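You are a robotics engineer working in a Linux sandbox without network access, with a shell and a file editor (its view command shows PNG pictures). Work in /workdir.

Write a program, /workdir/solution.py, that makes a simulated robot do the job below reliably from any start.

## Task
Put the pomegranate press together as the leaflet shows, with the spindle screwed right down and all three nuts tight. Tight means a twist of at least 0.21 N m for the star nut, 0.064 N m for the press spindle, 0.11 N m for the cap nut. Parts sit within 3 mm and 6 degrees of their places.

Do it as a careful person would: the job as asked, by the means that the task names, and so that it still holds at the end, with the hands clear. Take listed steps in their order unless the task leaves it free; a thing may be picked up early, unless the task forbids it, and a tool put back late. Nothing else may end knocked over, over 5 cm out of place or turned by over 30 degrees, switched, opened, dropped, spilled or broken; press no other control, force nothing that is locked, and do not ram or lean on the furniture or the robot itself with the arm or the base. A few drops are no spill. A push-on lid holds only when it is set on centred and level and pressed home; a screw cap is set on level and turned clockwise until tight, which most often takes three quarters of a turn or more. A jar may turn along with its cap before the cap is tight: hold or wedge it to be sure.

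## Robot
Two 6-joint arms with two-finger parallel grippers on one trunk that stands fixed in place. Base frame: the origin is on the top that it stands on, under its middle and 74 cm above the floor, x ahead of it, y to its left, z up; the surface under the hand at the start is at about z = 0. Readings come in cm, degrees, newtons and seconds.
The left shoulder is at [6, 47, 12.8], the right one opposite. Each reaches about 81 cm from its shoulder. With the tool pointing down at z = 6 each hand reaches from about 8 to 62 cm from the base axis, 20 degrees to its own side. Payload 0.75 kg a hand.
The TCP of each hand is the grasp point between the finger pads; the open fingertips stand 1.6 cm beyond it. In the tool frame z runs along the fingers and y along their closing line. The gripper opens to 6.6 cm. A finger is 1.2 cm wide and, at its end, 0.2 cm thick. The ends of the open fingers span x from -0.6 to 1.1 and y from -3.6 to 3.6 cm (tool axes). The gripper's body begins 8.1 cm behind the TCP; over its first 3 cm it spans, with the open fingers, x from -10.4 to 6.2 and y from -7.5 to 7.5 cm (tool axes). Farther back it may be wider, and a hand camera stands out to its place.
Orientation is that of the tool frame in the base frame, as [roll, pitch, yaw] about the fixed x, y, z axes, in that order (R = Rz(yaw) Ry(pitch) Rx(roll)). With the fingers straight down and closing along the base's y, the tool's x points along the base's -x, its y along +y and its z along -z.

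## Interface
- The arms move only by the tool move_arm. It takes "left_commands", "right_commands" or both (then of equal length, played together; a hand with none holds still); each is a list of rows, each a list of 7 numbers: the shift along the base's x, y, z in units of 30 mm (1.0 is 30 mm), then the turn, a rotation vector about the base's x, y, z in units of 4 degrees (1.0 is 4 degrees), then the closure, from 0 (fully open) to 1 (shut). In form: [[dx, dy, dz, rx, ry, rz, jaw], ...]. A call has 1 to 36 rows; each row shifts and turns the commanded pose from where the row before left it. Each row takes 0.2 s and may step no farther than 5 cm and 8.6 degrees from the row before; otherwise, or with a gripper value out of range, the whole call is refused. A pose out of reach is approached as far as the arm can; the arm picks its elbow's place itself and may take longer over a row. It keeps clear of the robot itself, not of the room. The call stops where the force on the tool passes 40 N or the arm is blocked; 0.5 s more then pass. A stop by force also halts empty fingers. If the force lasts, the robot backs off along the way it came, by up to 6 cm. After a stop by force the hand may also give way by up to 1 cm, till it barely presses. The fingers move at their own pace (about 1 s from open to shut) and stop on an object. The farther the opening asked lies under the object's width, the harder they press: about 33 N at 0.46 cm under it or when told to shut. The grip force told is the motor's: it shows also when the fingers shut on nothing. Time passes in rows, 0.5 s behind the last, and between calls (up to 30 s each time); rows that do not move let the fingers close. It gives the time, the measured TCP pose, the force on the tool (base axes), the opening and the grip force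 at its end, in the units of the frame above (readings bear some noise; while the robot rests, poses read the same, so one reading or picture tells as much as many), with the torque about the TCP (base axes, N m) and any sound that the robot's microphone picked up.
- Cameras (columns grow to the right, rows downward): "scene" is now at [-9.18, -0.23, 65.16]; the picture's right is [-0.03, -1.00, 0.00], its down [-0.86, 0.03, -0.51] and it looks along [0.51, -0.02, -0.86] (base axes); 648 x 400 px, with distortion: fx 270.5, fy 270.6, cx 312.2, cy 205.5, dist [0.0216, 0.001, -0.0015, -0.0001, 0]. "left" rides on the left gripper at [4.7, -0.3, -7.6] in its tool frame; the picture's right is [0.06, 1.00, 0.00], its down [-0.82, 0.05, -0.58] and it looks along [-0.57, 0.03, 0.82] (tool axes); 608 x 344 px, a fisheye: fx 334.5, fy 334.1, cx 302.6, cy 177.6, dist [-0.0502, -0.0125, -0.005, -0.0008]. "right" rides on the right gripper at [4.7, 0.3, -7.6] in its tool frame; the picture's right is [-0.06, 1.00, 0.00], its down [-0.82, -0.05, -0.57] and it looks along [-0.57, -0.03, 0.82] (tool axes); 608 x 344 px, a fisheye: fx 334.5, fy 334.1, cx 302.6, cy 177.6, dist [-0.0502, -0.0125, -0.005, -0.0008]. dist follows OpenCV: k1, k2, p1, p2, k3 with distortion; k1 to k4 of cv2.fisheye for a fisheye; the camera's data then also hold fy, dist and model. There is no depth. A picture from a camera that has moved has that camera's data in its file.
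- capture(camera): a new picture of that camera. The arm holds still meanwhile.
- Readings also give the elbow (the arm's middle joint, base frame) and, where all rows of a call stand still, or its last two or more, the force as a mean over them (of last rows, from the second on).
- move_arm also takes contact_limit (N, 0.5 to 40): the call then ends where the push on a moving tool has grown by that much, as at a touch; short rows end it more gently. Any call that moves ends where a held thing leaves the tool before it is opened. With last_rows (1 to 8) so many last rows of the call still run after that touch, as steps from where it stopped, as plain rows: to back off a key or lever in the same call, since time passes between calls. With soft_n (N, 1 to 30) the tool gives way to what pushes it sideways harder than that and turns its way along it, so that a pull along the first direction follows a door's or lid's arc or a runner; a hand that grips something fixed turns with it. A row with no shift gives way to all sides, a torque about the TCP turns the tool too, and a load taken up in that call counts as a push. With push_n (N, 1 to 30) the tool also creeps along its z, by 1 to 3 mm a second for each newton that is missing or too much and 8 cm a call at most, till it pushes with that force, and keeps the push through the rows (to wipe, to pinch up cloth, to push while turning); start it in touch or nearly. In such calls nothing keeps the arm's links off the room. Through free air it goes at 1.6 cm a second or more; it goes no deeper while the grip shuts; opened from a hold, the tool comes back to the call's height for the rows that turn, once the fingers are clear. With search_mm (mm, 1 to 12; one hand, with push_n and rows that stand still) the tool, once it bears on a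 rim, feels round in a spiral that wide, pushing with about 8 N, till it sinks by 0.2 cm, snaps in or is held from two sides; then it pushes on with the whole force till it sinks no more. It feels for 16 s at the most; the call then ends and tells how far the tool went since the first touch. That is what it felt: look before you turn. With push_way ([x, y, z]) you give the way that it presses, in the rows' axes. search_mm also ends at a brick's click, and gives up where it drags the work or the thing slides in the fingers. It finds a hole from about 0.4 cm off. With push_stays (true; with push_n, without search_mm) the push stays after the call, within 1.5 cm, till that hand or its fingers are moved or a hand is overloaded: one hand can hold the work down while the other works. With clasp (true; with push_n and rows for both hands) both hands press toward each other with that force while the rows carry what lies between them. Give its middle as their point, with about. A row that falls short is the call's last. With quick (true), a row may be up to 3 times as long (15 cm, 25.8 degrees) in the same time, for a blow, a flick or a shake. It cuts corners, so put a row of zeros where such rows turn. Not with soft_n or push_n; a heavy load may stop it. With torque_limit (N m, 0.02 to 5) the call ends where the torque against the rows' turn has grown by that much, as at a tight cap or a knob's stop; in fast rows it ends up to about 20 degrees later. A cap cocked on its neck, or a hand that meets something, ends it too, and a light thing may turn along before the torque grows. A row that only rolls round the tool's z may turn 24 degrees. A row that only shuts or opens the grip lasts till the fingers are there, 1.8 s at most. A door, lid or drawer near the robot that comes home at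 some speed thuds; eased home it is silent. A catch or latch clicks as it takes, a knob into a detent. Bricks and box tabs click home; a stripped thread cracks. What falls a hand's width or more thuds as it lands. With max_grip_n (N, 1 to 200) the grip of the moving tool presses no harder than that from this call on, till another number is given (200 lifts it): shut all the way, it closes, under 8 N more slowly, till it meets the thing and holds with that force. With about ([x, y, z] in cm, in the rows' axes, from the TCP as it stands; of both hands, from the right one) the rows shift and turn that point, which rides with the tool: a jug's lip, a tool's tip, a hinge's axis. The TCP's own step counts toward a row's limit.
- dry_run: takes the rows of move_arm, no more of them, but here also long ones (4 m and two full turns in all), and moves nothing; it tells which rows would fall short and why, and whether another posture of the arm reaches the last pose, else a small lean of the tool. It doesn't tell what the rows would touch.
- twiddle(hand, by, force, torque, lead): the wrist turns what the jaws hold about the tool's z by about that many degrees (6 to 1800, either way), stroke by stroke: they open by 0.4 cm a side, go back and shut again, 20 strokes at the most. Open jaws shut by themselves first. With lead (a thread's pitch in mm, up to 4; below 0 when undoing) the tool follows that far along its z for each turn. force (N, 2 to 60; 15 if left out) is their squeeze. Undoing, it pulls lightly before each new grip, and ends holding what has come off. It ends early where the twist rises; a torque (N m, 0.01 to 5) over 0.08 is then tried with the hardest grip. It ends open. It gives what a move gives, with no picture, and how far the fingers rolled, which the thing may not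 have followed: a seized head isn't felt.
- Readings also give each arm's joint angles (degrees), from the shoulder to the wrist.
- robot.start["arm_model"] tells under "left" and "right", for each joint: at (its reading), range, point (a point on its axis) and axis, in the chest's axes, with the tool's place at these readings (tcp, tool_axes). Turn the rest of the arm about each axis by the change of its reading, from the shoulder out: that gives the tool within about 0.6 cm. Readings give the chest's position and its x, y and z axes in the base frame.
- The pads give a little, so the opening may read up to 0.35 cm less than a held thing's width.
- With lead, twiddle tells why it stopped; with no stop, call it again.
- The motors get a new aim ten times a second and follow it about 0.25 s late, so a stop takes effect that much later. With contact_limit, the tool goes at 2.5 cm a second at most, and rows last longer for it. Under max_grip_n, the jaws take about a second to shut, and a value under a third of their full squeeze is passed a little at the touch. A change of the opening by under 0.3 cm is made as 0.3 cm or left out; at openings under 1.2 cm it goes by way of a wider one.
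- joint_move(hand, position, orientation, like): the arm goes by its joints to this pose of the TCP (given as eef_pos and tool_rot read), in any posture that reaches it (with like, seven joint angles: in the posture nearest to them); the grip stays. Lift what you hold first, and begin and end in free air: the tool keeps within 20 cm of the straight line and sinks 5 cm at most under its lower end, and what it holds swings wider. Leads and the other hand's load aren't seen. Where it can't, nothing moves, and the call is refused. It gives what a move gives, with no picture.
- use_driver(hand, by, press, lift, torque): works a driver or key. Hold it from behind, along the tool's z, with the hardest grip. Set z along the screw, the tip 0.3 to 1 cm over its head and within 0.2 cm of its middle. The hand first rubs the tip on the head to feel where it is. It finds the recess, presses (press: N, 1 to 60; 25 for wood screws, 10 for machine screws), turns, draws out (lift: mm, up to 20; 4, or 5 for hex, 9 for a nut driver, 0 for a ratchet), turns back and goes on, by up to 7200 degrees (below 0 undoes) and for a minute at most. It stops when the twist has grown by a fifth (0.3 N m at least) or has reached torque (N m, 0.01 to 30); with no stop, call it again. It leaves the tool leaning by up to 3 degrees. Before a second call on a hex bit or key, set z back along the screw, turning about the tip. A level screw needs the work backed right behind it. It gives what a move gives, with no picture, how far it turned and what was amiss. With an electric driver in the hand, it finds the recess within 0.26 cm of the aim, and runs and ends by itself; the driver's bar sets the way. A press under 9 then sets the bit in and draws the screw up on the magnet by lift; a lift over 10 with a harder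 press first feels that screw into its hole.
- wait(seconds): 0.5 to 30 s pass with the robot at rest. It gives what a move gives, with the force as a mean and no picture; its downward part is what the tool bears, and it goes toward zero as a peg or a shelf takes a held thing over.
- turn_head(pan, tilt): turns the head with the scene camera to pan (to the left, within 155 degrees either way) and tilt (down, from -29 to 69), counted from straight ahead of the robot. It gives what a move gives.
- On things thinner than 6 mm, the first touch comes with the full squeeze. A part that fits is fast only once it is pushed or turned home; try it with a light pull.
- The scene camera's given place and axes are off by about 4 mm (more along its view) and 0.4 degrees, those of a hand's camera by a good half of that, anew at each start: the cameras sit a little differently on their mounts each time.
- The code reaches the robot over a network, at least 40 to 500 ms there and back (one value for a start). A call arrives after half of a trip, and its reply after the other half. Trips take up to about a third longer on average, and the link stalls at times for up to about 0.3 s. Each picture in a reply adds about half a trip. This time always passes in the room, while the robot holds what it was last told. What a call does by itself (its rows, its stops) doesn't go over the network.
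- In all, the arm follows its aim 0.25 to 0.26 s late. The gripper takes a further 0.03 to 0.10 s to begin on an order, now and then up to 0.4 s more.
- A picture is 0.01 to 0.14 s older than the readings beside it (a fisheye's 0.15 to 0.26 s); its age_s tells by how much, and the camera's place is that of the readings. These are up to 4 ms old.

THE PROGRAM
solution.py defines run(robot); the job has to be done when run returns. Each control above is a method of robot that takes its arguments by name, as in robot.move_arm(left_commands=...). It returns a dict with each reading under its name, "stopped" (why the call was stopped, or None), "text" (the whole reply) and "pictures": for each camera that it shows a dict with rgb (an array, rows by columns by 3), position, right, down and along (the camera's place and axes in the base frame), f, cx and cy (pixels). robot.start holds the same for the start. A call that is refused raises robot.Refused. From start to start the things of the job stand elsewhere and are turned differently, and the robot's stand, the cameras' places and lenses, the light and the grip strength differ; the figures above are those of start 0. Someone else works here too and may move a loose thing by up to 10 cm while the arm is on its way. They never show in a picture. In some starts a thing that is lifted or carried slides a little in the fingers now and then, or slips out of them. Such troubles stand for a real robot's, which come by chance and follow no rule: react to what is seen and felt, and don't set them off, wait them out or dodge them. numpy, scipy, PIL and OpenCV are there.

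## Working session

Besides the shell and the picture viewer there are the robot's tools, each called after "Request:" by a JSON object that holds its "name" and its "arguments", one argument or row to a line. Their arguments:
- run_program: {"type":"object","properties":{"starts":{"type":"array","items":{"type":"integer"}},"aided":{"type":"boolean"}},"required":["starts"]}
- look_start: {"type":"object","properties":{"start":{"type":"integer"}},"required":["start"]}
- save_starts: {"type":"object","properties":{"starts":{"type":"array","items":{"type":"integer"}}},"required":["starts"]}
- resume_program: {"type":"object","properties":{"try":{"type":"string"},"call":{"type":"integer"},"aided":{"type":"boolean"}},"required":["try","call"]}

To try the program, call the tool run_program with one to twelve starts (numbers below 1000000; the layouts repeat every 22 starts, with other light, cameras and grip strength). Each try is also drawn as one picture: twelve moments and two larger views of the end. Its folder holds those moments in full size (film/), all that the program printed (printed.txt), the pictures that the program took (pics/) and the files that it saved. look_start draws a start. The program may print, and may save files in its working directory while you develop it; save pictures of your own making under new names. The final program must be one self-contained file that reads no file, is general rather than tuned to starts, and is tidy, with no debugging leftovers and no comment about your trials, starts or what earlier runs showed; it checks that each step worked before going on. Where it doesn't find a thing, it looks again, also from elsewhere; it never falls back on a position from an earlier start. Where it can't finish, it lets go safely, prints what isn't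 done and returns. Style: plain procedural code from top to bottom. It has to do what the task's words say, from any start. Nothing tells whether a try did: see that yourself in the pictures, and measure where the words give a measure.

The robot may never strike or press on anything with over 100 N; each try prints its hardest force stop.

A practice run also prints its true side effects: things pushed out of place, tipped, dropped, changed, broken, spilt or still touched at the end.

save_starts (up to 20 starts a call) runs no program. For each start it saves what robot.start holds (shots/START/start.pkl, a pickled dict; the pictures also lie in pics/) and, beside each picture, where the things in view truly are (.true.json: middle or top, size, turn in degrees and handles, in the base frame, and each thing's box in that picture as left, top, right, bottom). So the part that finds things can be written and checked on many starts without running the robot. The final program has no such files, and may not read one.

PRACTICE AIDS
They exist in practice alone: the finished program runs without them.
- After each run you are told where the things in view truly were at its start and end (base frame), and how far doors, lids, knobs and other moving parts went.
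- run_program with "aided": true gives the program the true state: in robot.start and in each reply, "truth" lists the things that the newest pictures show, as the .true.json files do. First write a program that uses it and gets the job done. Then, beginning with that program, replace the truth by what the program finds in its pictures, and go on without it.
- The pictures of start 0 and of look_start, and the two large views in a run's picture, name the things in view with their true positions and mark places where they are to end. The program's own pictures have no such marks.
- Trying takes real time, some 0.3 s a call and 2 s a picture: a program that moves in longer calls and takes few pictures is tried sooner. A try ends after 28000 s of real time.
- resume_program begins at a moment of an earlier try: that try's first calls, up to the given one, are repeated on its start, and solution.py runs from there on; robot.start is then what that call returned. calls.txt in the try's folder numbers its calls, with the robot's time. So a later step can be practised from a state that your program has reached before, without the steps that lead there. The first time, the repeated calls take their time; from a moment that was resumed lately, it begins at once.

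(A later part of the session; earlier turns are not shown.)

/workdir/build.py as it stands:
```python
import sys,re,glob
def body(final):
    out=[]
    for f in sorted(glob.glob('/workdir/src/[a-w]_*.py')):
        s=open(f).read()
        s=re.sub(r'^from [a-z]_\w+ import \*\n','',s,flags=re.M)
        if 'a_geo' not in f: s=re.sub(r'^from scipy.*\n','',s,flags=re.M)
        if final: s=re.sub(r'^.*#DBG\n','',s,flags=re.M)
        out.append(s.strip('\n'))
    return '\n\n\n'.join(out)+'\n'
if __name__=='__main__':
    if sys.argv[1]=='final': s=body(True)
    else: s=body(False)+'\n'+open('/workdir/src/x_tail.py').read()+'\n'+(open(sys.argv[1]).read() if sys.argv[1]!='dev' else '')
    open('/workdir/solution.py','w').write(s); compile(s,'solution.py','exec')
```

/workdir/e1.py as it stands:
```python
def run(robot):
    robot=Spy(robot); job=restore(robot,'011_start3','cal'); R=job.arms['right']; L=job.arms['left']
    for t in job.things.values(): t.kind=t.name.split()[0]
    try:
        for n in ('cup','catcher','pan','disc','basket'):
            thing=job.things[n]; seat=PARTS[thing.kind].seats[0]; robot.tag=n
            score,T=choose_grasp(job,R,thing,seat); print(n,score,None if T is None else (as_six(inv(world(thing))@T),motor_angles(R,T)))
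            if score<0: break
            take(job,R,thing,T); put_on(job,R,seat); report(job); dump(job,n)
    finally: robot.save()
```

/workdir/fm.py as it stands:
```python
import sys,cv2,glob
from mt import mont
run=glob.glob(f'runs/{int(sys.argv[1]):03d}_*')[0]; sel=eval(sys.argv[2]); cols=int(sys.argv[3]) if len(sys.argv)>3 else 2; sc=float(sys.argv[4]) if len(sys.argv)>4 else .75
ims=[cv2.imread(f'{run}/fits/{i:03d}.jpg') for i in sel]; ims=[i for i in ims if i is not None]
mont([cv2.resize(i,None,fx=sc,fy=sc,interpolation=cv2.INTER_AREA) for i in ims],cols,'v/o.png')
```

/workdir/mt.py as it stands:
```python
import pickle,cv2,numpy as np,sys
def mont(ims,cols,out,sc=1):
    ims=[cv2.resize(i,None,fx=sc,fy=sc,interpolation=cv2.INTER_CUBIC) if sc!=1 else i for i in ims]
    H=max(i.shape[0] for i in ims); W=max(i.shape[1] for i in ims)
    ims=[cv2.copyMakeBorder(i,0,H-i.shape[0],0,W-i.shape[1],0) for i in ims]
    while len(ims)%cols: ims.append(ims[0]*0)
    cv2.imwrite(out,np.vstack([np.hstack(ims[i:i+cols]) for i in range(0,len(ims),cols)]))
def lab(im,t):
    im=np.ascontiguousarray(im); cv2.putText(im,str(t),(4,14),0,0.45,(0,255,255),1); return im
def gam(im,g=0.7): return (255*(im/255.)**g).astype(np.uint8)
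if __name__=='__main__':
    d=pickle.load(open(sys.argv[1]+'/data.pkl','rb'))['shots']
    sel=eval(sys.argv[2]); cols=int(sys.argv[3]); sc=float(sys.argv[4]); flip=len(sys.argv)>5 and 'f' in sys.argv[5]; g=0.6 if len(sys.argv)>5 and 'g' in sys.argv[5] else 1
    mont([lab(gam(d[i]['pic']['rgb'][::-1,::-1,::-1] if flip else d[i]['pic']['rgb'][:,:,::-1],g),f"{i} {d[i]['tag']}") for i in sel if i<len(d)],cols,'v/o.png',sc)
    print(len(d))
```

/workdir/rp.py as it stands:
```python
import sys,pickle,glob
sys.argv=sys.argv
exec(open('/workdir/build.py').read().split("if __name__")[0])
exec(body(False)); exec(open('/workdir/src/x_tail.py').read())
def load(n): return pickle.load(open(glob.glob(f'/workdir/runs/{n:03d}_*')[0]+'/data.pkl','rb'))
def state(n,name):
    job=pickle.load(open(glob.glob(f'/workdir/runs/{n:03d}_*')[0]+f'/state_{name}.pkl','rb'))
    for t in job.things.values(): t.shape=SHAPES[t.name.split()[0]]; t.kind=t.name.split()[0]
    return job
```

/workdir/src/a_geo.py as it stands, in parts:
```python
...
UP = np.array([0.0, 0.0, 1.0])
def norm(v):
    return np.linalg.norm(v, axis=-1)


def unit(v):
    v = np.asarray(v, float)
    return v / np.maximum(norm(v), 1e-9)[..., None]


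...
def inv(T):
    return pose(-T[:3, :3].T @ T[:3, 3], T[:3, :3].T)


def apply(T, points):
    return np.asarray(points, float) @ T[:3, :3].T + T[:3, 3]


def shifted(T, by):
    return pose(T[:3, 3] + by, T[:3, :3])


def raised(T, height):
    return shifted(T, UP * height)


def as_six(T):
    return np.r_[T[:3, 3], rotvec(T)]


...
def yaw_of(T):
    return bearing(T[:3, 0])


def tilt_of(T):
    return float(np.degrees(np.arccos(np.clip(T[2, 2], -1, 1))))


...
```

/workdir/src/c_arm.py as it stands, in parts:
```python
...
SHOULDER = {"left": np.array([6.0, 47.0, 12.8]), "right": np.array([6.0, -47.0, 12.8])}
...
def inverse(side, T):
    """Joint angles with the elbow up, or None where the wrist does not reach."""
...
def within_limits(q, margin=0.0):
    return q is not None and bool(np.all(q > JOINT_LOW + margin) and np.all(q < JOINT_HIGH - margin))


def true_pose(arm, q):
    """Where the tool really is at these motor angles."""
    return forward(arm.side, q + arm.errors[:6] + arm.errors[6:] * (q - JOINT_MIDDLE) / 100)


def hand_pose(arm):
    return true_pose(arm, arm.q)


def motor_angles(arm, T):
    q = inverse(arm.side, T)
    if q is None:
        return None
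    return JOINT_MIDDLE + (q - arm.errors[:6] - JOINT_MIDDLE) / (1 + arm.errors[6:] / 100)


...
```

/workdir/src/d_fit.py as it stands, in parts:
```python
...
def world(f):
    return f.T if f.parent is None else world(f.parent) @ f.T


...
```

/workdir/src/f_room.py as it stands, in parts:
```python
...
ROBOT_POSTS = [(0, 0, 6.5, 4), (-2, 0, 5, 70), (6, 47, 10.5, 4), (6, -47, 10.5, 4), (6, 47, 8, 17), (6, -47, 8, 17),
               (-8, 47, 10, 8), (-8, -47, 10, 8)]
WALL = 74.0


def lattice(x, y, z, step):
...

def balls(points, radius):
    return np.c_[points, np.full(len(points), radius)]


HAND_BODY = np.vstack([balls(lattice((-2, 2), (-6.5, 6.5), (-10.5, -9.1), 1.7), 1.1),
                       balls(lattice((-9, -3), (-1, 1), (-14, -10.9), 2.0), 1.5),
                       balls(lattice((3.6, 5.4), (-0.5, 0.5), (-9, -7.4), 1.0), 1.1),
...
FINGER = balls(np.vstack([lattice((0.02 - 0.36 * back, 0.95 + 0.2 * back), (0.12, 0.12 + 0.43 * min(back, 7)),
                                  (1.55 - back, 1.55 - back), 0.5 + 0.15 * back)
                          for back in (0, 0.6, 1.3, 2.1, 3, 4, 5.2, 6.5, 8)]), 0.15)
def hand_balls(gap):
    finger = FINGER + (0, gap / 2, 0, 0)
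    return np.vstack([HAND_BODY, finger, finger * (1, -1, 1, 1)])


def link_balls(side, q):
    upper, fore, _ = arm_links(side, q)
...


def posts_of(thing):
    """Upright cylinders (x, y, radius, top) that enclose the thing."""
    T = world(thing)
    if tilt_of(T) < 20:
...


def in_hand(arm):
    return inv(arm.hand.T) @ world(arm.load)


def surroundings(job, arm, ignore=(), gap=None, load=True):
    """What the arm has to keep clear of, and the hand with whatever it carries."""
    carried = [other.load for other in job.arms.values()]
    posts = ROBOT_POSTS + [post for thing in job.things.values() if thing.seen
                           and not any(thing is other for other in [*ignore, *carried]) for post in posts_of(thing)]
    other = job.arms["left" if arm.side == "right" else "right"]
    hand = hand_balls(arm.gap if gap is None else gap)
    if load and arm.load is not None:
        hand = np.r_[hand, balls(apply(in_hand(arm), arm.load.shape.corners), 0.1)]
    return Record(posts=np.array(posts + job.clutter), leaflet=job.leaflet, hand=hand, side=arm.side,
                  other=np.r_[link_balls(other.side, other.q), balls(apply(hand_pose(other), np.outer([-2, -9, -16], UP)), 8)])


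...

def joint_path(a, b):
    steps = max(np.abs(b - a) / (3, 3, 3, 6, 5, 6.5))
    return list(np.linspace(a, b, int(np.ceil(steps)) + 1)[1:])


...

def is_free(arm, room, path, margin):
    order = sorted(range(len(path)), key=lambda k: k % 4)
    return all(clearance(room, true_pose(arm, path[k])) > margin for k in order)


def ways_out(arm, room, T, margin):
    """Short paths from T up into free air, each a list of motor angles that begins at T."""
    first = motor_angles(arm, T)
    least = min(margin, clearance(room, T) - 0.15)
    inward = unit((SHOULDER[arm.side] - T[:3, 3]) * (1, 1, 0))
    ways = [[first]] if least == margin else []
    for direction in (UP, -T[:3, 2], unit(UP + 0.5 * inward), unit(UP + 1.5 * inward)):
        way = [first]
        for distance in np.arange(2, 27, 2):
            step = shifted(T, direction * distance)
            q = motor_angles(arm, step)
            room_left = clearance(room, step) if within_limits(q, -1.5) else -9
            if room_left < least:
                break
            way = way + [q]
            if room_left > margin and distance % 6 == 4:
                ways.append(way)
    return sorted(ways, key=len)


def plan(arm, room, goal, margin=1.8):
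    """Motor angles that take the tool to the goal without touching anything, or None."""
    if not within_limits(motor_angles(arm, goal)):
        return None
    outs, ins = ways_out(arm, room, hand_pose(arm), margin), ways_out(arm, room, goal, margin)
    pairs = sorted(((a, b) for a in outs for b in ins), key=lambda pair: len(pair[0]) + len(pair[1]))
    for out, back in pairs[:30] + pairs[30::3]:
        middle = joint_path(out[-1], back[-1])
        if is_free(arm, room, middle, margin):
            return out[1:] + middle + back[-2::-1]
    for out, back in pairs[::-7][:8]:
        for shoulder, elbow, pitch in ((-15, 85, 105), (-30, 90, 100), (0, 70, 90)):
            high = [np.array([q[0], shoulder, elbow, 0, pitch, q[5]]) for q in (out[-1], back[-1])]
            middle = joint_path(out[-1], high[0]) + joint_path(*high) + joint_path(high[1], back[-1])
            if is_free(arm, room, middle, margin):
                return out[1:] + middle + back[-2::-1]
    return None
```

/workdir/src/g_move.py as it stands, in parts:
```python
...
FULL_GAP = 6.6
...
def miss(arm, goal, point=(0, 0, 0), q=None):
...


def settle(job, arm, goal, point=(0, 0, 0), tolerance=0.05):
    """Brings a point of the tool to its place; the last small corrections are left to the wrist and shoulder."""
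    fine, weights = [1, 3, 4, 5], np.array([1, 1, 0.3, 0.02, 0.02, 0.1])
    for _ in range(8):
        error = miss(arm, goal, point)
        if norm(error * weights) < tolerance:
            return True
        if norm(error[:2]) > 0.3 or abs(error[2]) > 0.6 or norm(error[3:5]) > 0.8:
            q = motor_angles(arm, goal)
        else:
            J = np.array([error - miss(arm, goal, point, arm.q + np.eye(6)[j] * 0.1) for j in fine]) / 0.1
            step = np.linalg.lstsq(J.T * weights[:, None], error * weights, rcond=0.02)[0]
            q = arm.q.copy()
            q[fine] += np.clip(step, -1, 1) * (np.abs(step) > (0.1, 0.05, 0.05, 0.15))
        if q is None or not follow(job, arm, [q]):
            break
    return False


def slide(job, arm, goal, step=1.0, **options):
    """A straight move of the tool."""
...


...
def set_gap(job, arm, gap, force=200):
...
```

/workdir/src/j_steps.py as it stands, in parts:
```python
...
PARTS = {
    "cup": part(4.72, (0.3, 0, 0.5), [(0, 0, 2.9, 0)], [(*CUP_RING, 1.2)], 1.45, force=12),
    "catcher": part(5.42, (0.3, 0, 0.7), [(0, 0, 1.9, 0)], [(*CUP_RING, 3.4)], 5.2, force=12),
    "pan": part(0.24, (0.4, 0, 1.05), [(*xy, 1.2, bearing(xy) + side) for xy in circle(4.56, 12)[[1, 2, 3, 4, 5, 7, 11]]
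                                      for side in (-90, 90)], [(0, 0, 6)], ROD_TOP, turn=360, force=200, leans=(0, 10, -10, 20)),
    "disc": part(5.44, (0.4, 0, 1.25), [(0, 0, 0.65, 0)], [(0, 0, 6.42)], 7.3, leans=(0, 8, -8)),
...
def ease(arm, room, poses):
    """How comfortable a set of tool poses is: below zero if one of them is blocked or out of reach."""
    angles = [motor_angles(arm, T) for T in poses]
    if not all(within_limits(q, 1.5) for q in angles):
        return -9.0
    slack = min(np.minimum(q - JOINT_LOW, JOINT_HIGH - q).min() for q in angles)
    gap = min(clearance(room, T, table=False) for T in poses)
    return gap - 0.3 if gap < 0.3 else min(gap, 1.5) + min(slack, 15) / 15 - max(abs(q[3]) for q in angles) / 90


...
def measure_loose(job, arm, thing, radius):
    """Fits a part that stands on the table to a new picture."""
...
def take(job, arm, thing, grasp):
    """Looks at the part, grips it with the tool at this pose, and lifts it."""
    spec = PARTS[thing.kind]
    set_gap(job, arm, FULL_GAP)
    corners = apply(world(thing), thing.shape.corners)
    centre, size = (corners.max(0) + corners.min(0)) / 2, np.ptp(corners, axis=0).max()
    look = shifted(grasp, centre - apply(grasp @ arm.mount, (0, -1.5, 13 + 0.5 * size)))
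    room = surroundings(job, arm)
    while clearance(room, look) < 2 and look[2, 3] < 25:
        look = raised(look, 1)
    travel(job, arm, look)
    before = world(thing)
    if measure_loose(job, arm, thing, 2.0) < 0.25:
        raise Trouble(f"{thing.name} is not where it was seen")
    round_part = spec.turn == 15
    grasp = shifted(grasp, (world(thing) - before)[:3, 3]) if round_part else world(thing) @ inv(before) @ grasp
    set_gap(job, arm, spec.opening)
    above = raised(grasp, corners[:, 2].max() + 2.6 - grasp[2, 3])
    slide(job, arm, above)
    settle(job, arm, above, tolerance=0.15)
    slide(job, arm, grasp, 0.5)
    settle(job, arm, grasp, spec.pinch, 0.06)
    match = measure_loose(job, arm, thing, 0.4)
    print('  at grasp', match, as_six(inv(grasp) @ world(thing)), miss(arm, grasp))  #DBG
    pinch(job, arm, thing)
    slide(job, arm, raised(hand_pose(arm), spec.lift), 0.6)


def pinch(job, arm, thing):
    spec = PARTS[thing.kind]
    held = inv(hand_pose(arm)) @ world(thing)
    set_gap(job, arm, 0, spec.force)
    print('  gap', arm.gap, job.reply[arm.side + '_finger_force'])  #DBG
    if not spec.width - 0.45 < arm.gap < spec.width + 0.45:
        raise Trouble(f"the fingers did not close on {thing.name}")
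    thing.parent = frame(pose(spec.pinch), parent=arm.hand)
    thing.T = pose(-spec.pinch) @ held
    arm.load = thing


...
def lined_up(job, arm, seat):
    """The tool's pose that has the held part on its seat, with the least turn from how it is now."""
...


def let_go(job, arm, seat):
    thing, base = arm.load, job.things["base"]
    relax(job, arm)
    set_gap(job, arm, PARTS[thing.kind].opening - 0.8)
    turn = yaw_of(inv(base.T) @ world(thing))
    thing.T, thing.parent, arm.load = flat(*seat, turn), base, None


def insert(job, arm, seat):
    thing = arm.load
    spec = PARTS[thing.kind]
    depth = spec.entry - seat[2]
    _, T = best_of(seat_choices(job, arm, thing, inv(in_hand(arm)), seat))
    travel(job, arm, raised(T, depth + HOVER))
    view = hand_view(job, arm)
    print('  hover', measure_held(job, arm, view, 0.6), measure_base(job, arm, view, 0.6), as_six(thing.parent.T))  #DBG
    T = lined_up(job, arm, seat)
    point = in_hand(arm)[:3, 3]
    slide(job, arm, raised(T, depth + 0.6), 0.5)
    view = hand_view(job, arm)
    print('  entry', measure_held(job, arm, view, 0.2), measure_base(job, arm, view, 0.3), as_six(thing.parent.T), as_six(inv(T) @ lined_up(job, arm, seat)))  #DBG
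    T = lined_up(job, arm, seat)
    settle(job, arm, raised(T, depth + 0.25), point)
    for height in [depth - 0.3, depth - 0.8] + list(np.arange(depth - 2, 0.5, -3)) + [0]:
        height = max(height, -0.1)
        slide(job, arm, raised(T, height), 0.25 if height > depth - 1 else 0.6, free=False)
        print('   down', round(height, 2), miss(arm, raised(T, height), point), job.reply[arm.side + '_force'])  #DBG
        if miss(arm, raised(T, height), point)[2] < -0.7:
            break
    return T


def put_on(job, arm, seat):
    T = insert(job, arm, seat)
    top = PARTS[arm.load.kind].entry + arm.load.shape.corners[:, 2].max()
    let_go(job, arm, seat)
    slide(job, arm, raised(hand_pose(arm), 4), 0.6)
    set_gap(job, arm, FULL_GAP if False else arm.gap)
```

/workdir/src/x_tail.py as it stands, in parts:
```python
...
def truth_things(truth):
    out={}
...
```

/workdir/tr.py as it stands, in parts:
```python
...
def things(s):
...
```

```bash
cd /workdir && python - <<'E'
import re
s=open('src/f_room.py').read()
a=s.index('def balls('); b=s.index('HAND_BODY =')
s=s[:a]+'''def balls(points, radius):
    """Rows of x, y, z, the reach sideways and the reach downward."""
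    return np.c_[points, np.full((len(points), 2), radius)]


'''+s[b:]
s=s.replace("finger = FINGER + (0, gap / 2, 0, 0)","finger = FINGER + (0, gap / 2, 0, 0, 0)").replace("finger * (1, -1, 1, 1)]","finger * (1, -1, 1, 1, 1)]")
a=s.index('def surroundings('); b=s.index('def joint_path(')
s=s[:a]+'''def load_balls(arm):
    shape, held = arm.load.shape, in_hand(arm)
    if tilt_of(world(arm.load)) > 20:
        return balls(apply(held, shape.corners), 0.3)
    return np.array([(*apply(held, (x, y, 0)), radius, 0.1) for x, y, radius, _ in shape.posts])


def surroundings(job, arm, ignore=(), gap=None, load=True):
    """What the arm has to keep clear of, and the hand with whatever it carries."""
    carried = [other.load for other in job.arms.values()]
    posts = ROBOT_POSTS + [post for thing in job.things.values() if thing.seen
                           and not any(thing is other for other in [*ignore, *carried]) for post in posts_of(thing)]
    other = job.arms["left" if arm.side == "right" else "right"]
    hand = hand_balls(arm.gap if gap is None else gap)
    if load and arm.load is not None:
        hand = np.r_[hand, load_balls(arm)]
    return Record(posts=np.array(posts + job.clutter), leaflet=job.leaflet, hand=hand, side=arm.side,
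                  other=np.r_[link_balls(other.side, other.q), balls(apply(hand_pose(other), np.outer([-2, -9, -16], UP)), 8)])


def clearance(room, T, floor=-9.0):
    """The least distance between the arm, with its tool at T, and its surroundings or a floor at this height."""
    q = inverse(room.side, T)
    if q is None:
        return -9.0
    moving = np.r_[np.c_[apply(T, room.hand[:, :3]), room.hand[:, 3:]], link_balls(room.side, q)[4:]]
    x, y, z, radius, drop = moving.T
    low = z - drop
    posts = room.posts[room.posts[:, 3] > low.min() - 6]
    posts = posts[norm(posts[:, :2] - T[:2, 3]) - posts[:, 2] < norm(moving[:, :2] - T[:2, 3]).max() + 8]
    gaps = np.maximum(np.hypot(x[:, None] - posts[:, 0], y[:, None] - posts[:, 1]) - posts[:, 2] - radius[:, None],
                      low[:, None] - posts[:, 3])
    foot, right, left = room.leaflet
    leaflet = np.max([0.58 * z - 0.81 * (x - foot), right - y, y - left, z - 27], axis=0) - radius
    coarse = moving[radius > 1]
    arms = norm(coarse[:, None, :3] - room.other[:, :3]) - coarse[:, 3:4] - room.other[:, 3] - 2
    return float(min(gaps.min(initial=10.0), leaflet.min(), (WALL - x - radius).min(), low.min() - floor, arms.min()))


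'''+s[b:]
a=s.index('def is_free('); b=s.index('def plan(')
s=s[:a]+'''def is_free(arm, room, path, margin):
    order = sorted(range(len(path)), key=lambda k: k % 4)
    return all(clearance(room, true_pose(arm, path[k]), CRUISE - margin) > margin for k in order)


def ways_out(arm, room, T, margin):
    """Short paths from T up into free air, each a list of motor angles that begins at T."""
    first = motor_angles(arm, T)
    inward = unit((SHOULDER[arm.side] - T[:3, 3]) * (1, 1, 0))
    ways = [[first]] if is_free(arm, room, [first], margin) else []
    for direction in (UP, -T[:3, 2], unit(UP + 0.5 * inward), unit(UP + 1.5 * inward)):
        way, least, kept = [first], clearance(room, T), -6
        for distance in np.arange(1.5, 27, 1.5):
            step = shifted(T, direction * distance)
            q = motor_angles(arm, step)
            room_left = clearance(room, step) if within_limits(q, -1.5) else -9
            if room_left < min(margin, least - 0.15):
                break
            way, least = way + [q], max(least, room_left)
            if distance >= kept + 6 and is_free(arm, room, [q], margin):
                ways.append(way)
                kept = distance
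    return sorted(ways, key=len)


'''+s[b:]
s=s.replace("WALL = 74.0\n","WALL = 74.0\nCRUISE = 8.0\n")
open('src/f_room.py','w').write(s)
s=open('src/j_steps.py').read()
s=s.replace("clearance(room, T, table=False)","clearance(room, T)")
open('src/j_steps.py','w').write(s)
E
grep -n "clearance(" src/*.py
```

```text
src/f_room.py:73:def clearance(room, T, floor=-9.0):
src/f_room.py:110:    return all(clearance(room, true_pose(arm, path[k]), CRUISE - margin) > margin for k in order)
src/f_room.py:119:        way, least, kept = [first], clearance(room, T), -6
src/f_room.py:123:            room_left = clearance(room, step) if within_limits(q, -1.5) else -9
src/g_move.py:123:        if drifted and clearance(room, hand_pose(arm)) > 2.0:
src/h_look.py:124:    poses = [(q, T) for q, T in poses if within_limits(q, 4) and abs(q[3]) < 50 and clearance(room, T) > 4]
src/j_steps.py:48:    gap = min(clearance(room, T) for T in poses)
src/j_steps.py:111:    while clearance(room, look) < 2 and look[2, 3] < 25:
src/x_bot.py:56:def clearance(p,R,ob):
src/x_bot.py:79:    return min(clearance(*fk(h,q0+(q1-q0)*t),ob) for t in np.linspace(0,1,25))
```

```bash
cd /workdir && python - <<'E'
s=open('src/j_steps.py').read()
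s=s.replace('''    settle(job, arm, above, tolerance=0.15)
    slide(job, arm, grasp, 0.5)
    settle(job, arm, grasp, spec.pinch, 0.06)
    match = measure_loose(job, arm, thing, 0.4)
    print('  at grasp', match, as_six(inv(grasp) @ world(thing)), miss(arm, grasp))  #DBG
    pinch(job, arm, thing)
    slide(job, arm, raised(hand_pose(arm), spec.lift), 0.6)
''','''    settle(job, arm, above, tolerance=0.2)
    slide(job, arm, grasp, 0.5)
    settle(job, arm, grasp, spec.pinch, 0.12)
    planned = inv(grasp) @ world(thing)
    match = measure_loose(job, arm, thing, 0.4)
    print('  at grasp', round(match, 2), (inv(hand_pose(arm)) @ world(thing) - planned)[:3, 3], miss(arm, grasp))  #DBG
    pinch(job, arm, thing, planned)
    rise(job, arm, spec.lift)


def rise(job, arm, height):
    goal = raised(hand_pose(arm), height)
    for _ in range(3):
        slide(job, arm, goal, 0.6)
        if miss(arm, goal)[2] < 0.4:
            break
''')
s=s.replace('''def pinch(job, arm, thing):
    spec = PARTS[thing.kind]
    held = inv(hand_pose(arm)) @ world(thing)
''','''def pinch(job, arm, thing, planned):
    """Shuts the fingers, which draws the part into the middle between them."""
    spec = PARTS[thing.kind]
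    held = inv(hand_pose(arm)) @ world(thing)
    held[1, 3] -= apply(held @ inv(planned), spec.pinch)[1]
''')
s=s.replace('''    top = PARTS[arm.load.kind].entry + arm.load.shape.corners[:, 2].max()
    let_go(job, arm, seat)
    slide(job, arm, raised(hand_pose(arm), 4), 0.6)
    set_gap(job, arm, FULL_GAP if False else arm.gap)
''','''    let_go(job, arm, seat)
    rise(job, arm, 3)
''')
s=s.replace('''    T = lined_up(job, arm, seat)
    settle(job, arm, raised(T, depth + 0.25), point)
''','''    T = lined_up(job, arm, seat)
    debug_truth(job, arm)  #DBG
    settle(job, arm, raised(T, depth + 0.25), point)
    print('  settled', miss(arm, raised(T, depth + 0.25), point))  #DBG
''')
open('src/j_steps.py','w').write(s)
s=open('src/g_move.py').read()
s=s.replace('''    for _ in range(8):
        error = miss(arm, goal, point)
        if norm(error * weights) < tolerance:
            return True
''','''    for attempt in range(7):
        error = miss(arm, goal, point)
        if norm(error * weights) < tolerance * max(1, 0.35 * attempt):
            return True
''')
open('src/g_move.py','w').write(s)
s=open('src/x_tail.py').read()
s+='''
def debug_truth(job,arm):
    T=truth_things(job.robot.truth or []); th=arm.load; b=job.things['base']; est=inv(b.T)@world(th)
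    c=[P for n,P in T.items() if n.split()[0]==th.kind]
    if c and 'base' in T:
        P=min((inv(T['base'])@P for P in c),key=lambda P:norm(P[:3,3]-est[:3,3])); mid=(0,0,th.shape.corners[:,2].max()/2)
        print('  est-true (mid)',apply(est,mid)-apply(P,mid),'tilt',round(tilt_of(est),1),round(tilt_of(P),1),'yaw',round(yaw_of(est)-yaw_of(P),1))
'''
open('src/x_tail.py','w').write(s)
E
python build.py e1.py
```

```text
(no output)
```

Request:
{"name": "resume_program", "arguments": {
  "try": "011_start3",
  "call": 55,
  "aided": true
}}

```text
start 3: the program ran to its end; ended at 428 s after 132 calls; force stops 0; side effects: none; picture: runs/013_start3/film.png
truly, at the start (base frame, cm): press base middle [32.1, -15.0, 9.5], turned -90.0 degrees; juice cup middle [47.1, -20.8, 2.0], turned -147.0 degrees; seed catcher middle [24.6, -37.8, 1.0], turned -90.0 degrees; juice pan middle [33.6, 6.2, 0.8], turned 86.0 degrees; drain disc middle [17.7, 4.6, 0.6], turned -17.0 degrees; press basket middle [16.6, -13.3, 2.8], turned -27.0 degrees; press plunger middle [40.4, 25.7, 2.9], turned 99.0 degrees; spacer tube middle [46.5, -29.5, 5.3], turned -90.0 degrees; spacer tube middle [46.5, -34.5, 5.3], turned -90.0 degrees; crossbar middle [18.2, -29.8, 0.9], turned -91.0 degrees; hand grip middle [23.2, -48.6, 0.6], turned -63.0 degrees; star nut middle [33.3, -31.9, 0.9], turned 43.0 degrees; star nut middle [32.7, -39.3, 0.9], turned 1.0 degrees; press spindle middle [63.5, -28.9, 1.3], turned 54.0 degrees; cap nut middle [40.2, -45.7, 0.9], turned -130.0 degrees; tasting pick middle [45.3, 48.4, 4.3], turned -90.0 degrees
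truly, at the end (base frame, cm): press base middle [32.1, -15.0, 9.5], turned -90.0 degrees; juice cup middle [27.1, -15.0, 3.4], turned -105.0 degrees; seed catcher middle [27.1, -15.1, 4.7], turned 150.0 degrees; juice pan middle [33.8, -15.1, 7.0], turned -90.0 degrees; drain disc middle [35.4, -15.1, 7.2], turned -44.0 degrees; press basket middle [35.4, -15.2, 9.4], turned -105.0 degrees; press plunger middle [40.4, 25.7, 2.9], turned 99.0 degrees; spacer tube middle [46.5, -29.5, 5.3], turned -90.0 degrees; spacer tube middle [46.5, -34.5, 5.3], turned -90.0 degrees; crossbar middle [18.2, -29.8, 0.9], turned -91.0 degrees; hand grip middle [23.2, -48.6, 0.6], turned -63.0 degrees; star nut middle [33.3, -31.9, 0.9], turned 43.0 degrees; star nut middle [32.7, -39.3, 0.9], turned 1.0 degrees; press spindle middle [63.5, -28.9, 1.3], turned 54.0 degrees; cap nut middle [40.2, -45.7, 0.9], turned -130.0 degrees; glazed scallop middle [27.4, 34.8, 1.4], turned -130.0 degrees
9.3]
   down 12.2 [ 0.04  0.13 -0.44 -0.27  0.34 -0.09] [7.4, 5.5, 10.7]
   down 11.0 [ 0.04  0.05  0.17  0.28 -0.33  0.19] [0.7, 0.5, 0.2]
   down 8.0 [ 0.05  0.09 -0.2  -0.01 -0.06 -0.24] [1.0, 1.7, 1.9]
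   down 5.0 [ 0.07  0.1   0.07  0.22 -0.37  0.03] [2.2, 1.9, 0.7]
   down 2.0 [ 0.08  0.09 -0.02  0.22 -0.28  0.1 ] [1.5, 1.5, 1.8]
   down 0 [ 0.09  0.1  -0.19  0.22 -0.2   0.08] [2.2, 2.5, 3.5]
   true cup [ 0.   -8.46  1.4 ] 0 -15;   true catcher [ 0.1  -8.46  3.7 ] 0 -120;   true pan [ 0.1  -0.21  6.2 ] 0 0; base [ 35.56 -15.   -90.  ]
== pan call 86 t=338.0
disc 1.6144119762756608 (array([  0.4,   0. ,   1.9,   0. , 180. ,  -0. ]), array([76.41, 41.86, 66.35,  0.33, 73.68, 88.94]))
  at grasp 0.39 [-0.03  0.06  0.11] [-0.02  0.06 -0.08  0.22  0.15  0.05]
  gap 5.38 17.4
  hover 0.3538877390919231 0.4592576995752509 [ 0.35  0.    1.25  0.35  0.02 -0.01]
  entry 0.5540761478236402 0.4508337319778675 [ 0.35 -0.    1.25  0.55 -0.39 -0.02] [-0.01 -0.    0.01 -0.17  0.5  -0.05]
  est-true (mid) [-0.1   0.14 -0.15] tilt 0.7 0.0 yaw -0.5
  settled [-0.04 -0.01 -0.07  0.31  0.14 -0.08]
   down 0.58 [ 0.06 -0.01 -0.04  0.01  0.25 -0.08] [2.2, 3.1, 2.2]
   down 0.08 [ 0.02 -0.02 -0.01  0.03  0.11 -0.09] [1.0, 2.3, 7.3]
   down 0 [ 0.01 -0.02 -0.07 -0.04  0.17 -0.09] [1.8, 3.4, 10.8]
   true cup [ 0.   -8.46  1.4 ] 0 -15;   true catcher [ 0.1  -8.46  3.7 ] 0 -120;   true pan [ 0.1  -0.21  6.2 ] 0 0;   true disc [ 0.1  -0.16  6.6 ] 0 46; base [ 35.56 -15.   -90.  ]
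== disc call 109 t=383.7
basket 2.4952430044969605 (array([  0.3 ,   2.95,   5.1 ,   0.  , 180.  ,   0.  ]), array([ 71.01,  13.26, 107.98,   0.33,  60.61,  93.51]))
  at grasp 0.43 [-0.08  0.06 -0.18] [ 0.06  0.04  0.19 -0.12  0.21  0.01]
  gap 0.23 33.1
  hover 0.5281869623555604 0.506327181479193 [ 0.34  0.04  0.58  0.42 -0.18  0.38]
  entry 0.5952497271044445 0.528602597627973 [ 0.34  0.04  0.58  0.53 -0.2   0.37] [-0.01  0.03 -0.01 -0.14  0.1  -0.06]
  est-true (mid) [-0.06  0.2  -0.09] tilt 0.2 0.0 yaw 0.0
  settled [ 0.01  0.01 -0.01  0.11 -0.55 -0.01]
   down 0.93 [-0.12 -0.    0.09  0.03  0.16 -0.04] [7.0, 5.7, 0.5]
   down 0.43 [-0.06  0.    0.1  -0.08  0.08 -0.04] [0.4, 0.5, 1.7]
   down 0 [-0.1  -0.03 -0.08 -0.15  0.29 -0.05] [4.1, 3.8, 9.0]
   true cup [ 0.   -8.46  1.4 ] 0 -15;   true catcher [ 0.1  -8.46  3.7 ] 0 -120;   true pan [ 0.1  -0.21  6.2 ] 0 0;   true disc [ 0.1  -0.16  6.6 ] 0 46;   true basket [ 0.2  -0.16  6.65] 0 -15; base [ 35.56 -15.   -90.  ]
== basket call 132 t=427.4
```

```bash
cd /workdir && cat runs/013_start3/printed.txt && python fm.py 13 'range(2,20)' 3 0.55
```

```text
cup 1.8960412766737345 (array([  -0.18,    0.1 ,    3.44, -170.76,   45.76,   14.94]), array([34.35, 27.79, 88.99, -6.05, 56.67, 30.01]))
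  at grasp 0.32 [-0.05 -0.01 -0.03] [ 0.01 -0.04  0.09  0.04  0.04  0.15]
  gap 4.8 9.5
  hover 0.4455542083465572 0.49987672345829953 [ 0.2  -0.01  0.51  0.25 -0.57 -0.17]
  entry 0.4914188794350465 0.5021101001133859 [ 0.2  -0.01  0.51  0.18 -0.59 -0.12] [ 0.02  0.01 -0.01  0.04 -0.05  0.02]
  est-true (mid) [-0.02  0.05 -0.12] tilt 0.2 0.0 yaw -0.2
  settled [-0.03  0.01 -0.1  -0.29 -0.11  0.05]
   down -0.05 [-0.07 -0.01 -0.15 -0.08 -0.16 -0.04] [-1.1, -1.1, 8.9]
   down -0.1 [-0.06 -0.01 -0.17 -0.08 -0.16 -0.04] [-0.5, 0.3, 8.2]
   down 0 [-0.07 -0.01 -0.06 -0.09 -0.03  0.07] [0.7, 2.9, 2.3]
   true cup [ 0.   -8.46  1.4 ] 0 -15; base [ 35.56 -15.   -90.  ]
== cup call 24 t=202.4
catcher 1.908043283530439 (array([  0.21,   0.21,   2.6 , -68.88, 166.3 ,   0.  ]), array([ 25.41, -12.35, 146.24,   0.33,  47.92,  65.7 ]))
  at grasp 0.5 [0.04 0.01 0.  ] [-0.04  0.05  0.02 -0.08  0.11 -0.13]
  gap 5.15 9.7
  hover 0.48737697375263067 0.4440700281006486 [ 0.33 -0.01  0.94  0.12 -0.1  -0.01]
  entry 0.4872218402268059 0.44403069209465396 [ 0.32 -0.01  0.96  0.08 -0.26 -0.01] [ 0.03 -0.01 -0.03  0.06  0.03  0.02]
  est-true (mid) [ 0.08 -0.07 -0.17] tilt 0.3 0.0 yaw -0.3
  settled [-0.    0.07  0.07  0.13 -0.19  0.12]
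   down 1.5 [-0.02  0.04 -0.13 -0.05  0.26  0.11] [0.9, 0.9, 3.0]
   down 1.0 [ 0.02  0.04 -0.12 -0.09 -0.17  0.12] [0.7, 0.7, 3.0]
   down 0 [-0.04  0.06 -0.12 -0.13  0.22  0.1 ] [0.3, 0.1, 2.7]
   true cup [ 0.   -8.46  1.4 ] 0 -15;   true catcher [ 0.1  -8.46  3.7 ] 0 -120; base [ 35.56 -15.   -90.  ]
== catcher call 50 t=255.0
pan 1.4812834239889632 (array([  0.4 ,   4.56,   2.25,   0.  , 180.  ,  -0.  ]), array([ 67.93,  56.39,  38.02,   0.33,  87.53, -22.5 ]))
  at grasp 0.34 [-0.02 -0.07  0.19] [ 0.13  0.   -0.2   0.    0.13 -0.01]
  gap 0.35 32.4
  hover 0.48252458152106353 0.43336126897047356 [ 0.43  0.03  1.05 -0.76 -1.14 -1.36]
  entry 0.48050686270194937 0.43079487359227625 [ 0.44  0.03  1.06 -0.8  -1.06 -1.4 ] [-0.1  -0.01  0.01  0.05 -0.06  0.14]
  est-true (mid) [ 0.03  0.06 -0.13] tilt 0.2 0.0 yaw -1.0
  settled [ 0.    0.02 -0.05 -0.16  0.05  0.12]
   down 12.7 [ 0.05  0.13  0.02  0.07 -0.23 -0.09] [4.7, 4.1, 9.3]
   down 12.2 [ 0.04  0.13 -0.44 -0.27  0.34 -0.09] [7.4, 5.5, 10.7]
   down 11.0 [ 0.04  0.05  0.17  0.28 -0.33  0.19] [0.7, 0.5, 0.2]
   down 8.0 [ 0.05  0.09 -0.2  -0.01 -0.06 -0.24] [1.0, 1.7, 1.9]
   down 5.0 [ 0.07  0.1   0.07  0.22 -0.37  0.03] [2.2, 1.9, 0.7]
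   down 2.0 [ 0.08  0.09 -0.02  0.22 -0.28  0.1 ] [1.5, 1.5, 1.8]
   down 0 [ 0.09  0.1  -0.19  0.22 -0.2   0.08] [2.2, 2.5, 3.5]
   true cup [ 0.   -8.46  1.4 ] 0 -15;   true catcher [ 0.1  -8.46  3.7 ] 0 -120;   true pan [ 0.1  -0.21  6.2 ] 0 0; base [ 35.56 -15.   -90.  ]
== pan call 86 t=338.0
disc 1.6144119762756608 (array([  0.4,   0. ,   1.9,   0. , 180. ,  -0. ]), array([76.41, 41.86, 66.35,  0.33, 73.68, 88.94]))
  at grasp 0.39 [-0.03  0.06  0.11] [-0.02  0.06 -0.08  0.22  0.15  0.05]
  gap 5.38 17.4
  hover 0.3538877390919231 0.4592576995752509 [ 0.35  0.    1.25  0.35  0.02 -0.01]
  entry 0.5540761478236402 0.4508337319778675 [ 0.35 -0.    1.25  0.55 -0.39 -0.02] [-0.01 -0.    0.01 -0.17  0.5  -0.05]
  est-true (mid) [-0.1   0.14 -0.15] tilt 0.7 0.0 yaw -0.5
  settled [-0.04 -0.01 -0.07  0.31  0.14 -0.08]
   down 0.58 [ 0.06 -0.01 -0.04  0.01  0.25 -0.08] [2.2, 3.1, 2.2]
   down 0.08 [ 0.02 -0.02 -0.01  0.03  0.11 -0.09] [1.0, 2.3, 7.3]
   down 0 [ 0.01 -0.02 -0.07 -0.04  0.17 -0.09] [1.8, 3.4, 10.8]
   true cup [ 0.   -8.46  1.4 ] 0 -15;   true catcher [ 0.1  -8.46  3.7 ] 0 -120;   true pan [ 0.1  -0.21  6.2 ] 0 0;   true disc [ 0.1  -0.16  6.6 ] 0 46; base [ 35.56 -15.   -90.  ]
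== disc call 109 t=383.7
basket 2.4952430044969605 (array([  0.3 ,   2.95,   5.1 ,   0.  , 180.  ,   0.  ]), array([ 71.01,  13.26, 107.98,   0.33,  60.61,  93.51]))
  at grasp 0.43 [-0.08  0.06 -0.18] [ 0.06  0.04  0.19 -0.12  0.21  0.01]
  gap 0.23 33.1
  hover 0.5281869623555604 0.506327181479193 [ 0.34  0.04  0.58  0.42 -0.18  0.38]
  entry 0.5952497271044445 0.528602597627973 [ 0.34  0.04  0.58  0.53 -0.2   0.37] [-0.01  0.03 -0.01 -0.14  0.1  -0.06]
  est-true (mid) [-0.06  0.2  -0.09] tilt 0.2 0.0 yaw 0.0
  settled [ 0.01  0.01 -0.01  0.11 -0.55 -0.01]
   down 0.93 [-0.12 -0.    0.09  0.03  0.16 -0.04] [7.0, 5.7, 0.5]
   down 0.43 [-0.06  0.    0.1  -0.08  0.08 -0.04] [0.4, 0.5, 1.7]
   down 0 [-0.1  -0.03 -0.08 -0.15  0.29 -0.05] [4.1, 3.8, 9.0]
   true cup [ 0.   -8.46  1.4 ] 0 -15;   true catcher [ 0.1  -8.46  3.7 ] 0 -120;   true pan [ 0.1  -0.21  6.2 ] 0 0;   true disc [ 0.1  -0.16  6.6 ] 0 46;   true basket [ 0.2  -0.16  6.65] 0 -15; base [ 35.56 -15.   -90.  ]
== basket call 132 t=427.4
```

View /workdir/v/o.png

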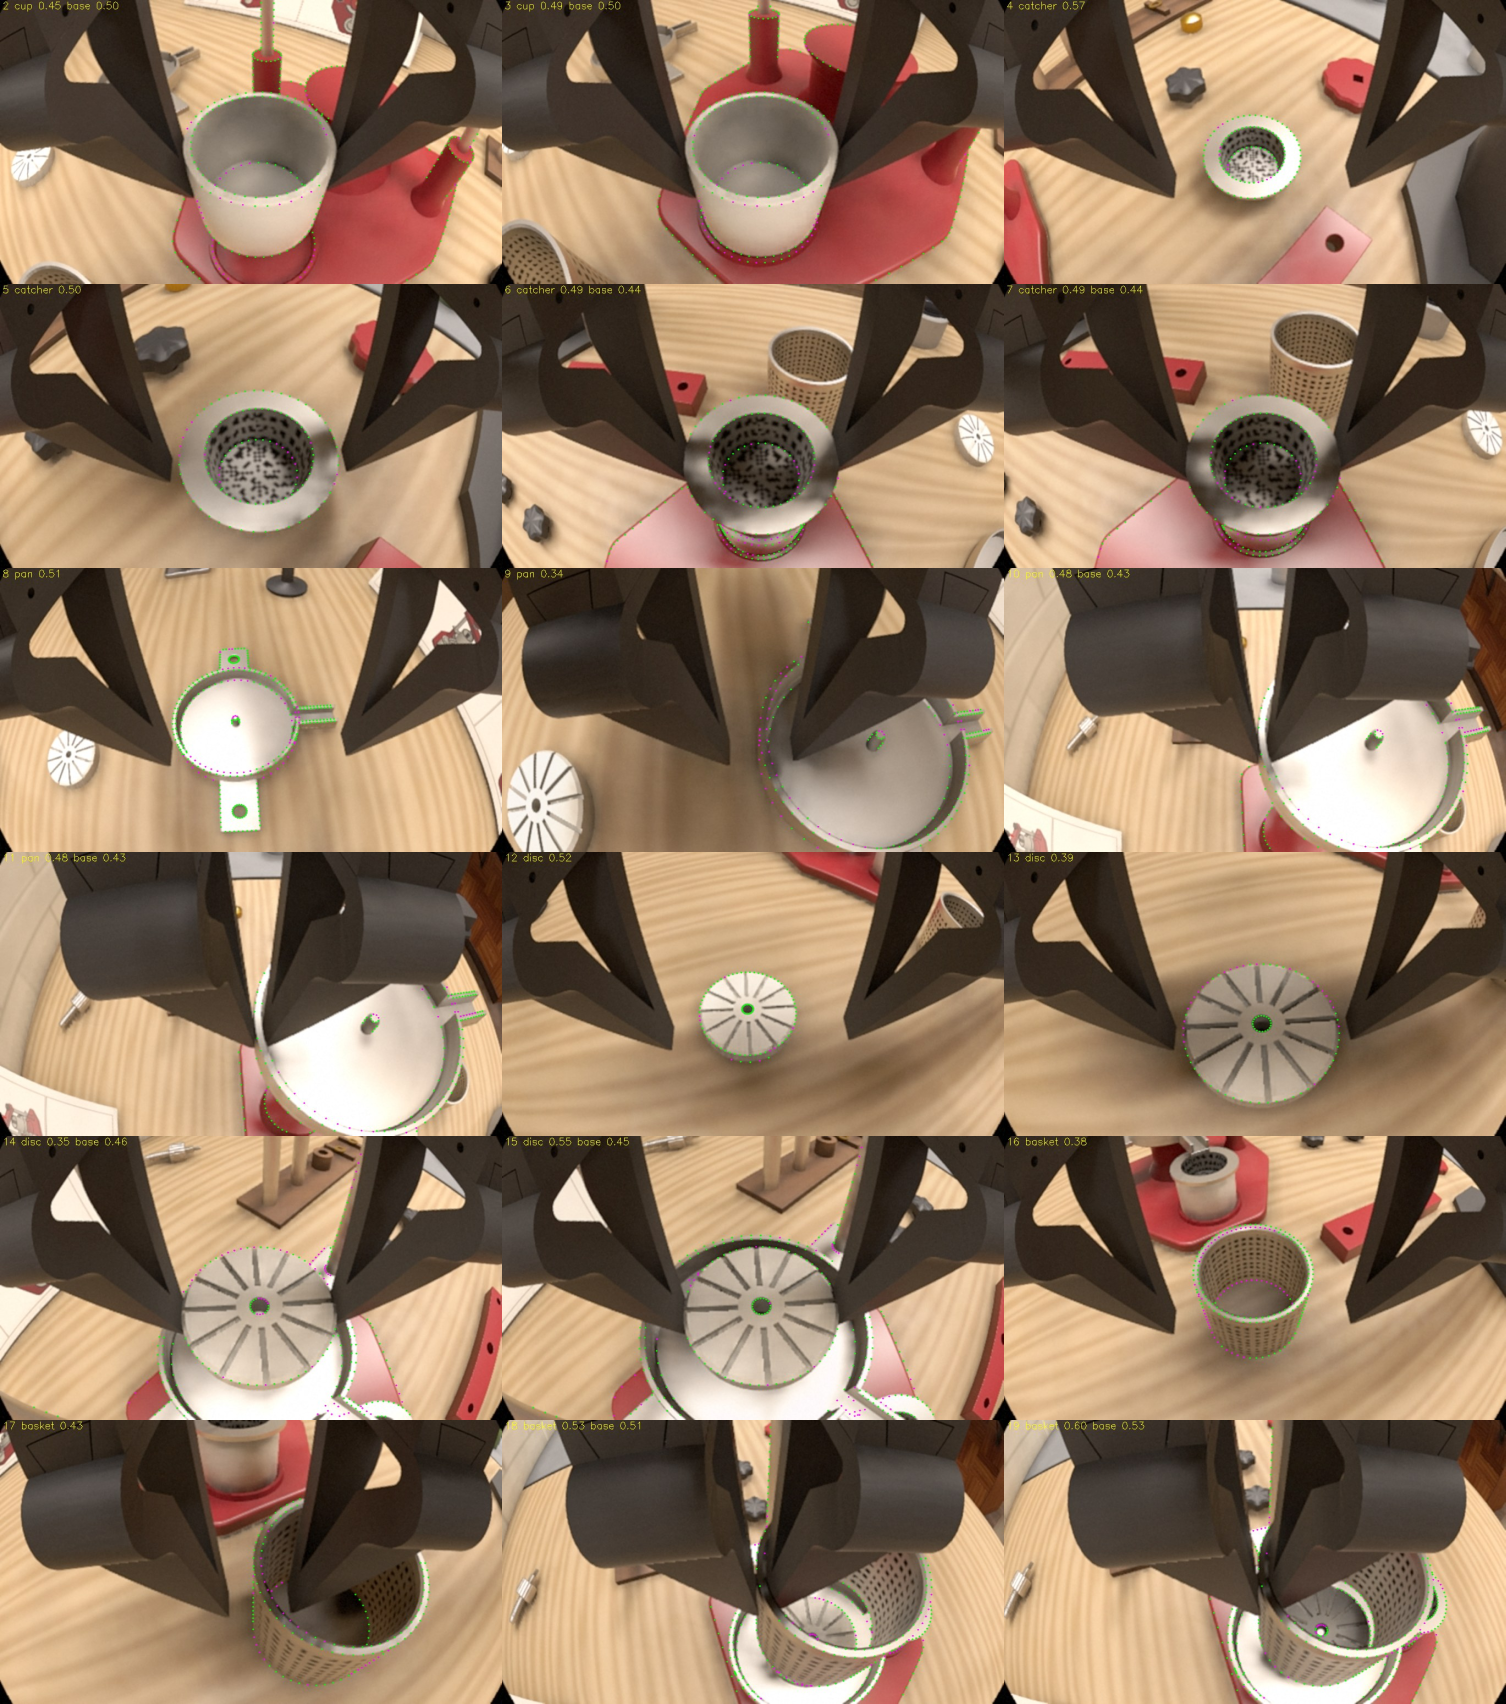

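```bash
cd /workdir && cat > t1.py <<'E'
from rp import *
d=load(13)
for o in d['shots'][-1]['truth']: print(o)
E
python t1.py; python - <<'E'
import pickle,json
s=pickle.load(open('/workdir/shots/3/start.pkl','rb')); print(s.keys()); print(open('/workdir/shots/3/pics/000_scene.true.json').read()[:1500])
E
```

```text
{'name': 'press base', 'centre': [32.1, -15.0, 9.5], 'size': [18.0, 17.2, 19.0], 'yaw': -90.0, 'tilt': 0, 'foot_top_z': [0.0, 19.0]}
{'name': 'juice cup', 'centre': [27.1, -15.0, 3.4], 'size': [4.8, 4.8, 4.0], 'yaw': -105.0, 'tilt': 0, 'foot_top_z': [1.4, 5.4]}
{'name': 'seed catcher', 'centre': [27.1, -15.1, 4.7], 'size': [5.4, 5.4, 2.0], 'yaw': 150.0, 'tilt': 0, 'foot_top_z': [3.7, 5.7]}
{'name': 'juice pan', 'centre': [33.8, -15.1, 7.0], 'size': [16.4, 12.5, 1.6], 'yaw': -90.0, 'tilt': 0, 'foot_top_z': [6.2, 7.8]}
{'name': 'drain disc', 'centre': [35.4, -15.1, 7.2], 'size': [5.5, 5.5, 1.2], 'yaw': -44.0, 'tilt': 0, 'foot_top_z': [6.6, 7.8]}
{'name': 'press basket', 'centre': [35.4, -15.2, 9.4], 'size': [6.3, 6.1, 5.5], 'yaw': -105.0, 'tilt': 0, 'foot_top_z': [6.6, 12.1]}
{'name': 'press plunger', 'centre': [40.4, 25.7, 2.9], 'size': [5.4, 5.4, 5.8], 'yaw': 99.0, 'tilt': 0, 'foot_top_z': [0.0, 5.8]}
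{'name': 'spacer tube', 'centre': [46.5, -29.5, 5.3], 'size': [1.6, 1.6, 9.1], 'yaw': -90.0, 'tilt': 0, 'foot_top_z': [0.8, 9.9]}
{'name': 'spacer tube', 'centre': [46.5, -34.5, 5.3], 'size': [1.6, 1.6, 9.1], 'yaw': -90.0, 'tilt': 0, 'foot_top_z': [0.8, 9.9]}
{'name': 'crossbar', 'centre': [18.2, -29.8, 0.9], 'size': [16.4, 3.2, 1.8], 'yaw': -91.0, 'tilt': 0, 'foot_top_z': [0.0, 1.8]}
{'name': 'hand grip', 'centre': [23.2, -48.6, 0.6], 'size': [5.7, 5.7, 1.2], 'yaw': -63.0, 'tilt': 0, 'foot_top_z': [0.0, 1.2]}
{'name': 'star nut', 'centre': [33.3, -31.9, 0.9], 'size': [3.1, 3.1, 1.8], 'yaw': 43.0, 'tilt': 0, 'foot_top_z': [0.0, 1.8]}
{'name': 'star nut', 'centre': [32.7, -39.3, 0.9], 'size': [3.1, 3.1, 1.8], 'yaw': 1.0, 'tilt': 0, 'foot_top_z': [0.0, 1.8]}
{'name': 'press spindle', 'centre': [63.5, -28.9, 1.3], 'size': [2.6, 2.6, 8.2], 'yaw': 54.0, 'tilt': 90, 'foot_top_z': [0.0, 2.6]}
{'name': 'cap nut', 'centre': [40.2, -45.7, 0.9], 'size': [2.2, 2.2, 1.8], 'yaw': -130.0, 'tilt': 0, 'foot_top_z': [0.0, 1.9]}
{'name': 'glazed scallop', 'centre': [27.4, 34.8, 1.4], 'size': [3.2, 3.2, 1.9], 'yaw': -130.0, 'tilt': 0, 'foot_top_z': [0.4, 2.3]}
dict_keys(['stopped', 'text', 'time', 'left_eef_pos', 'left_tool_rot', 'left_force', 'left_ft_torque', 'left_finger_gap', 'left_finger_force', 'left_joint angles', 'left_elbow', 'right_eef_pos', 'right_tool_rot', 'right_force', 'right_ft_torque', 'right_finger_gap', 'right_finger_force', 'right_joint angles', 'right_elbow', 'chest position', 'chest axes', 'head pan, tilt', 'pictures', 'arm_model'])
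{"time_s": 0.0, "things": [{"name": "press base", "centre": [32.1, -15.0, 9.5], "size": [18.0, 17.2, 19.0], "yaw": -90.0, "tilt": 0, "foot_top_z": [0.0, 19.0], "box": [257, 131, 335, 237]}, {"name": "juice cup", "centre": [47.1, -20.8, 2.0], "size": [4.8, 4.8, 4.0], "yaw": -147.0, "tilt": 0, "foot_top_z": [0.0, 4.0], "box": [293, 140, 311, 163]}, {"name": "seed catcher", "centre": [24.6, -37.8, 1.0], "size": [5.4, 5.4, 2.0], "yaw": -90.0, "tilt": 0, "foot_top_z": [0.0, 2.0], "box": [387, 188, 410, 207]}, {"name": "juice pan", "centre": [33.6, 6.2, 0.8], "size": [16.4, 12.5, 1.6], "yaw": 86.0, "tilt": 0, "foot_top_z": [0.0, 1.6], "box": [177, 202, 250, 251]}, {"name": "drain disc", "centre": [17.7, 4.6, 0.6], "size": [5.5, 5.5, 1.2], "yaw": -17.0, "tilt": 0, "foot_top_z": [0.0, 1.2], "box": [222, 271, 249, 298]}, {"name": "press basket", "centre": [16.6, -13.3, 2.8], "size": [6.3, 6.1, 5.5], "yaw": -27.0, "tilt": 0, "foot_top_z": [0.0, 5.5], "box": [302, 238, 332, 275]}, {"name": "press plunger", "centre": [40.4, 25.7, 2.9], "size": [5.4, 5.4, 5.8], "yaw": 99.0, "tilt": 0, "foot_top_z": [0.0, 5.8], "box": [108, 213, 137, 238]}, {"name": "spacer tube", "centre": [46.5, -29.5, 5.3], "size": [1.6, 1.6, 9.1], "yaw": -90.0, "tilt": 0, "foot_top_z": [0.8, 9.9], "box": [329, 120, 338, 150]}, {"name": "spacer tube", "centre": [46.5, -34.5, 5.3], "size": [1.6, 1.6, 9.1], "yaw": -90.0, "tilt": 0, "foot_top_z": [0.8, 9.9], "box": [346, 116, 356, 146]}, {"name": "crossbar", "centre": [18.
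```

```bash
cd /workdir && ls runs/013_start3/film; python - <<'E'
import cv2
im=cv2.imread('/workdir/runs/013_start3/film.png'); print(im.shape)
cv2.imwrite('/workdir/v/o.png',im[600:])
E
```

```text
00_149s.png
01_168s.png
02_196s.png
03_214s.png
04_244s.png
05_269s.png
06_285s.png
07_326s.png
08_357s.png
09_384s.png
10_427s.png
11_428s.png
(1000, 1280, 3)
```

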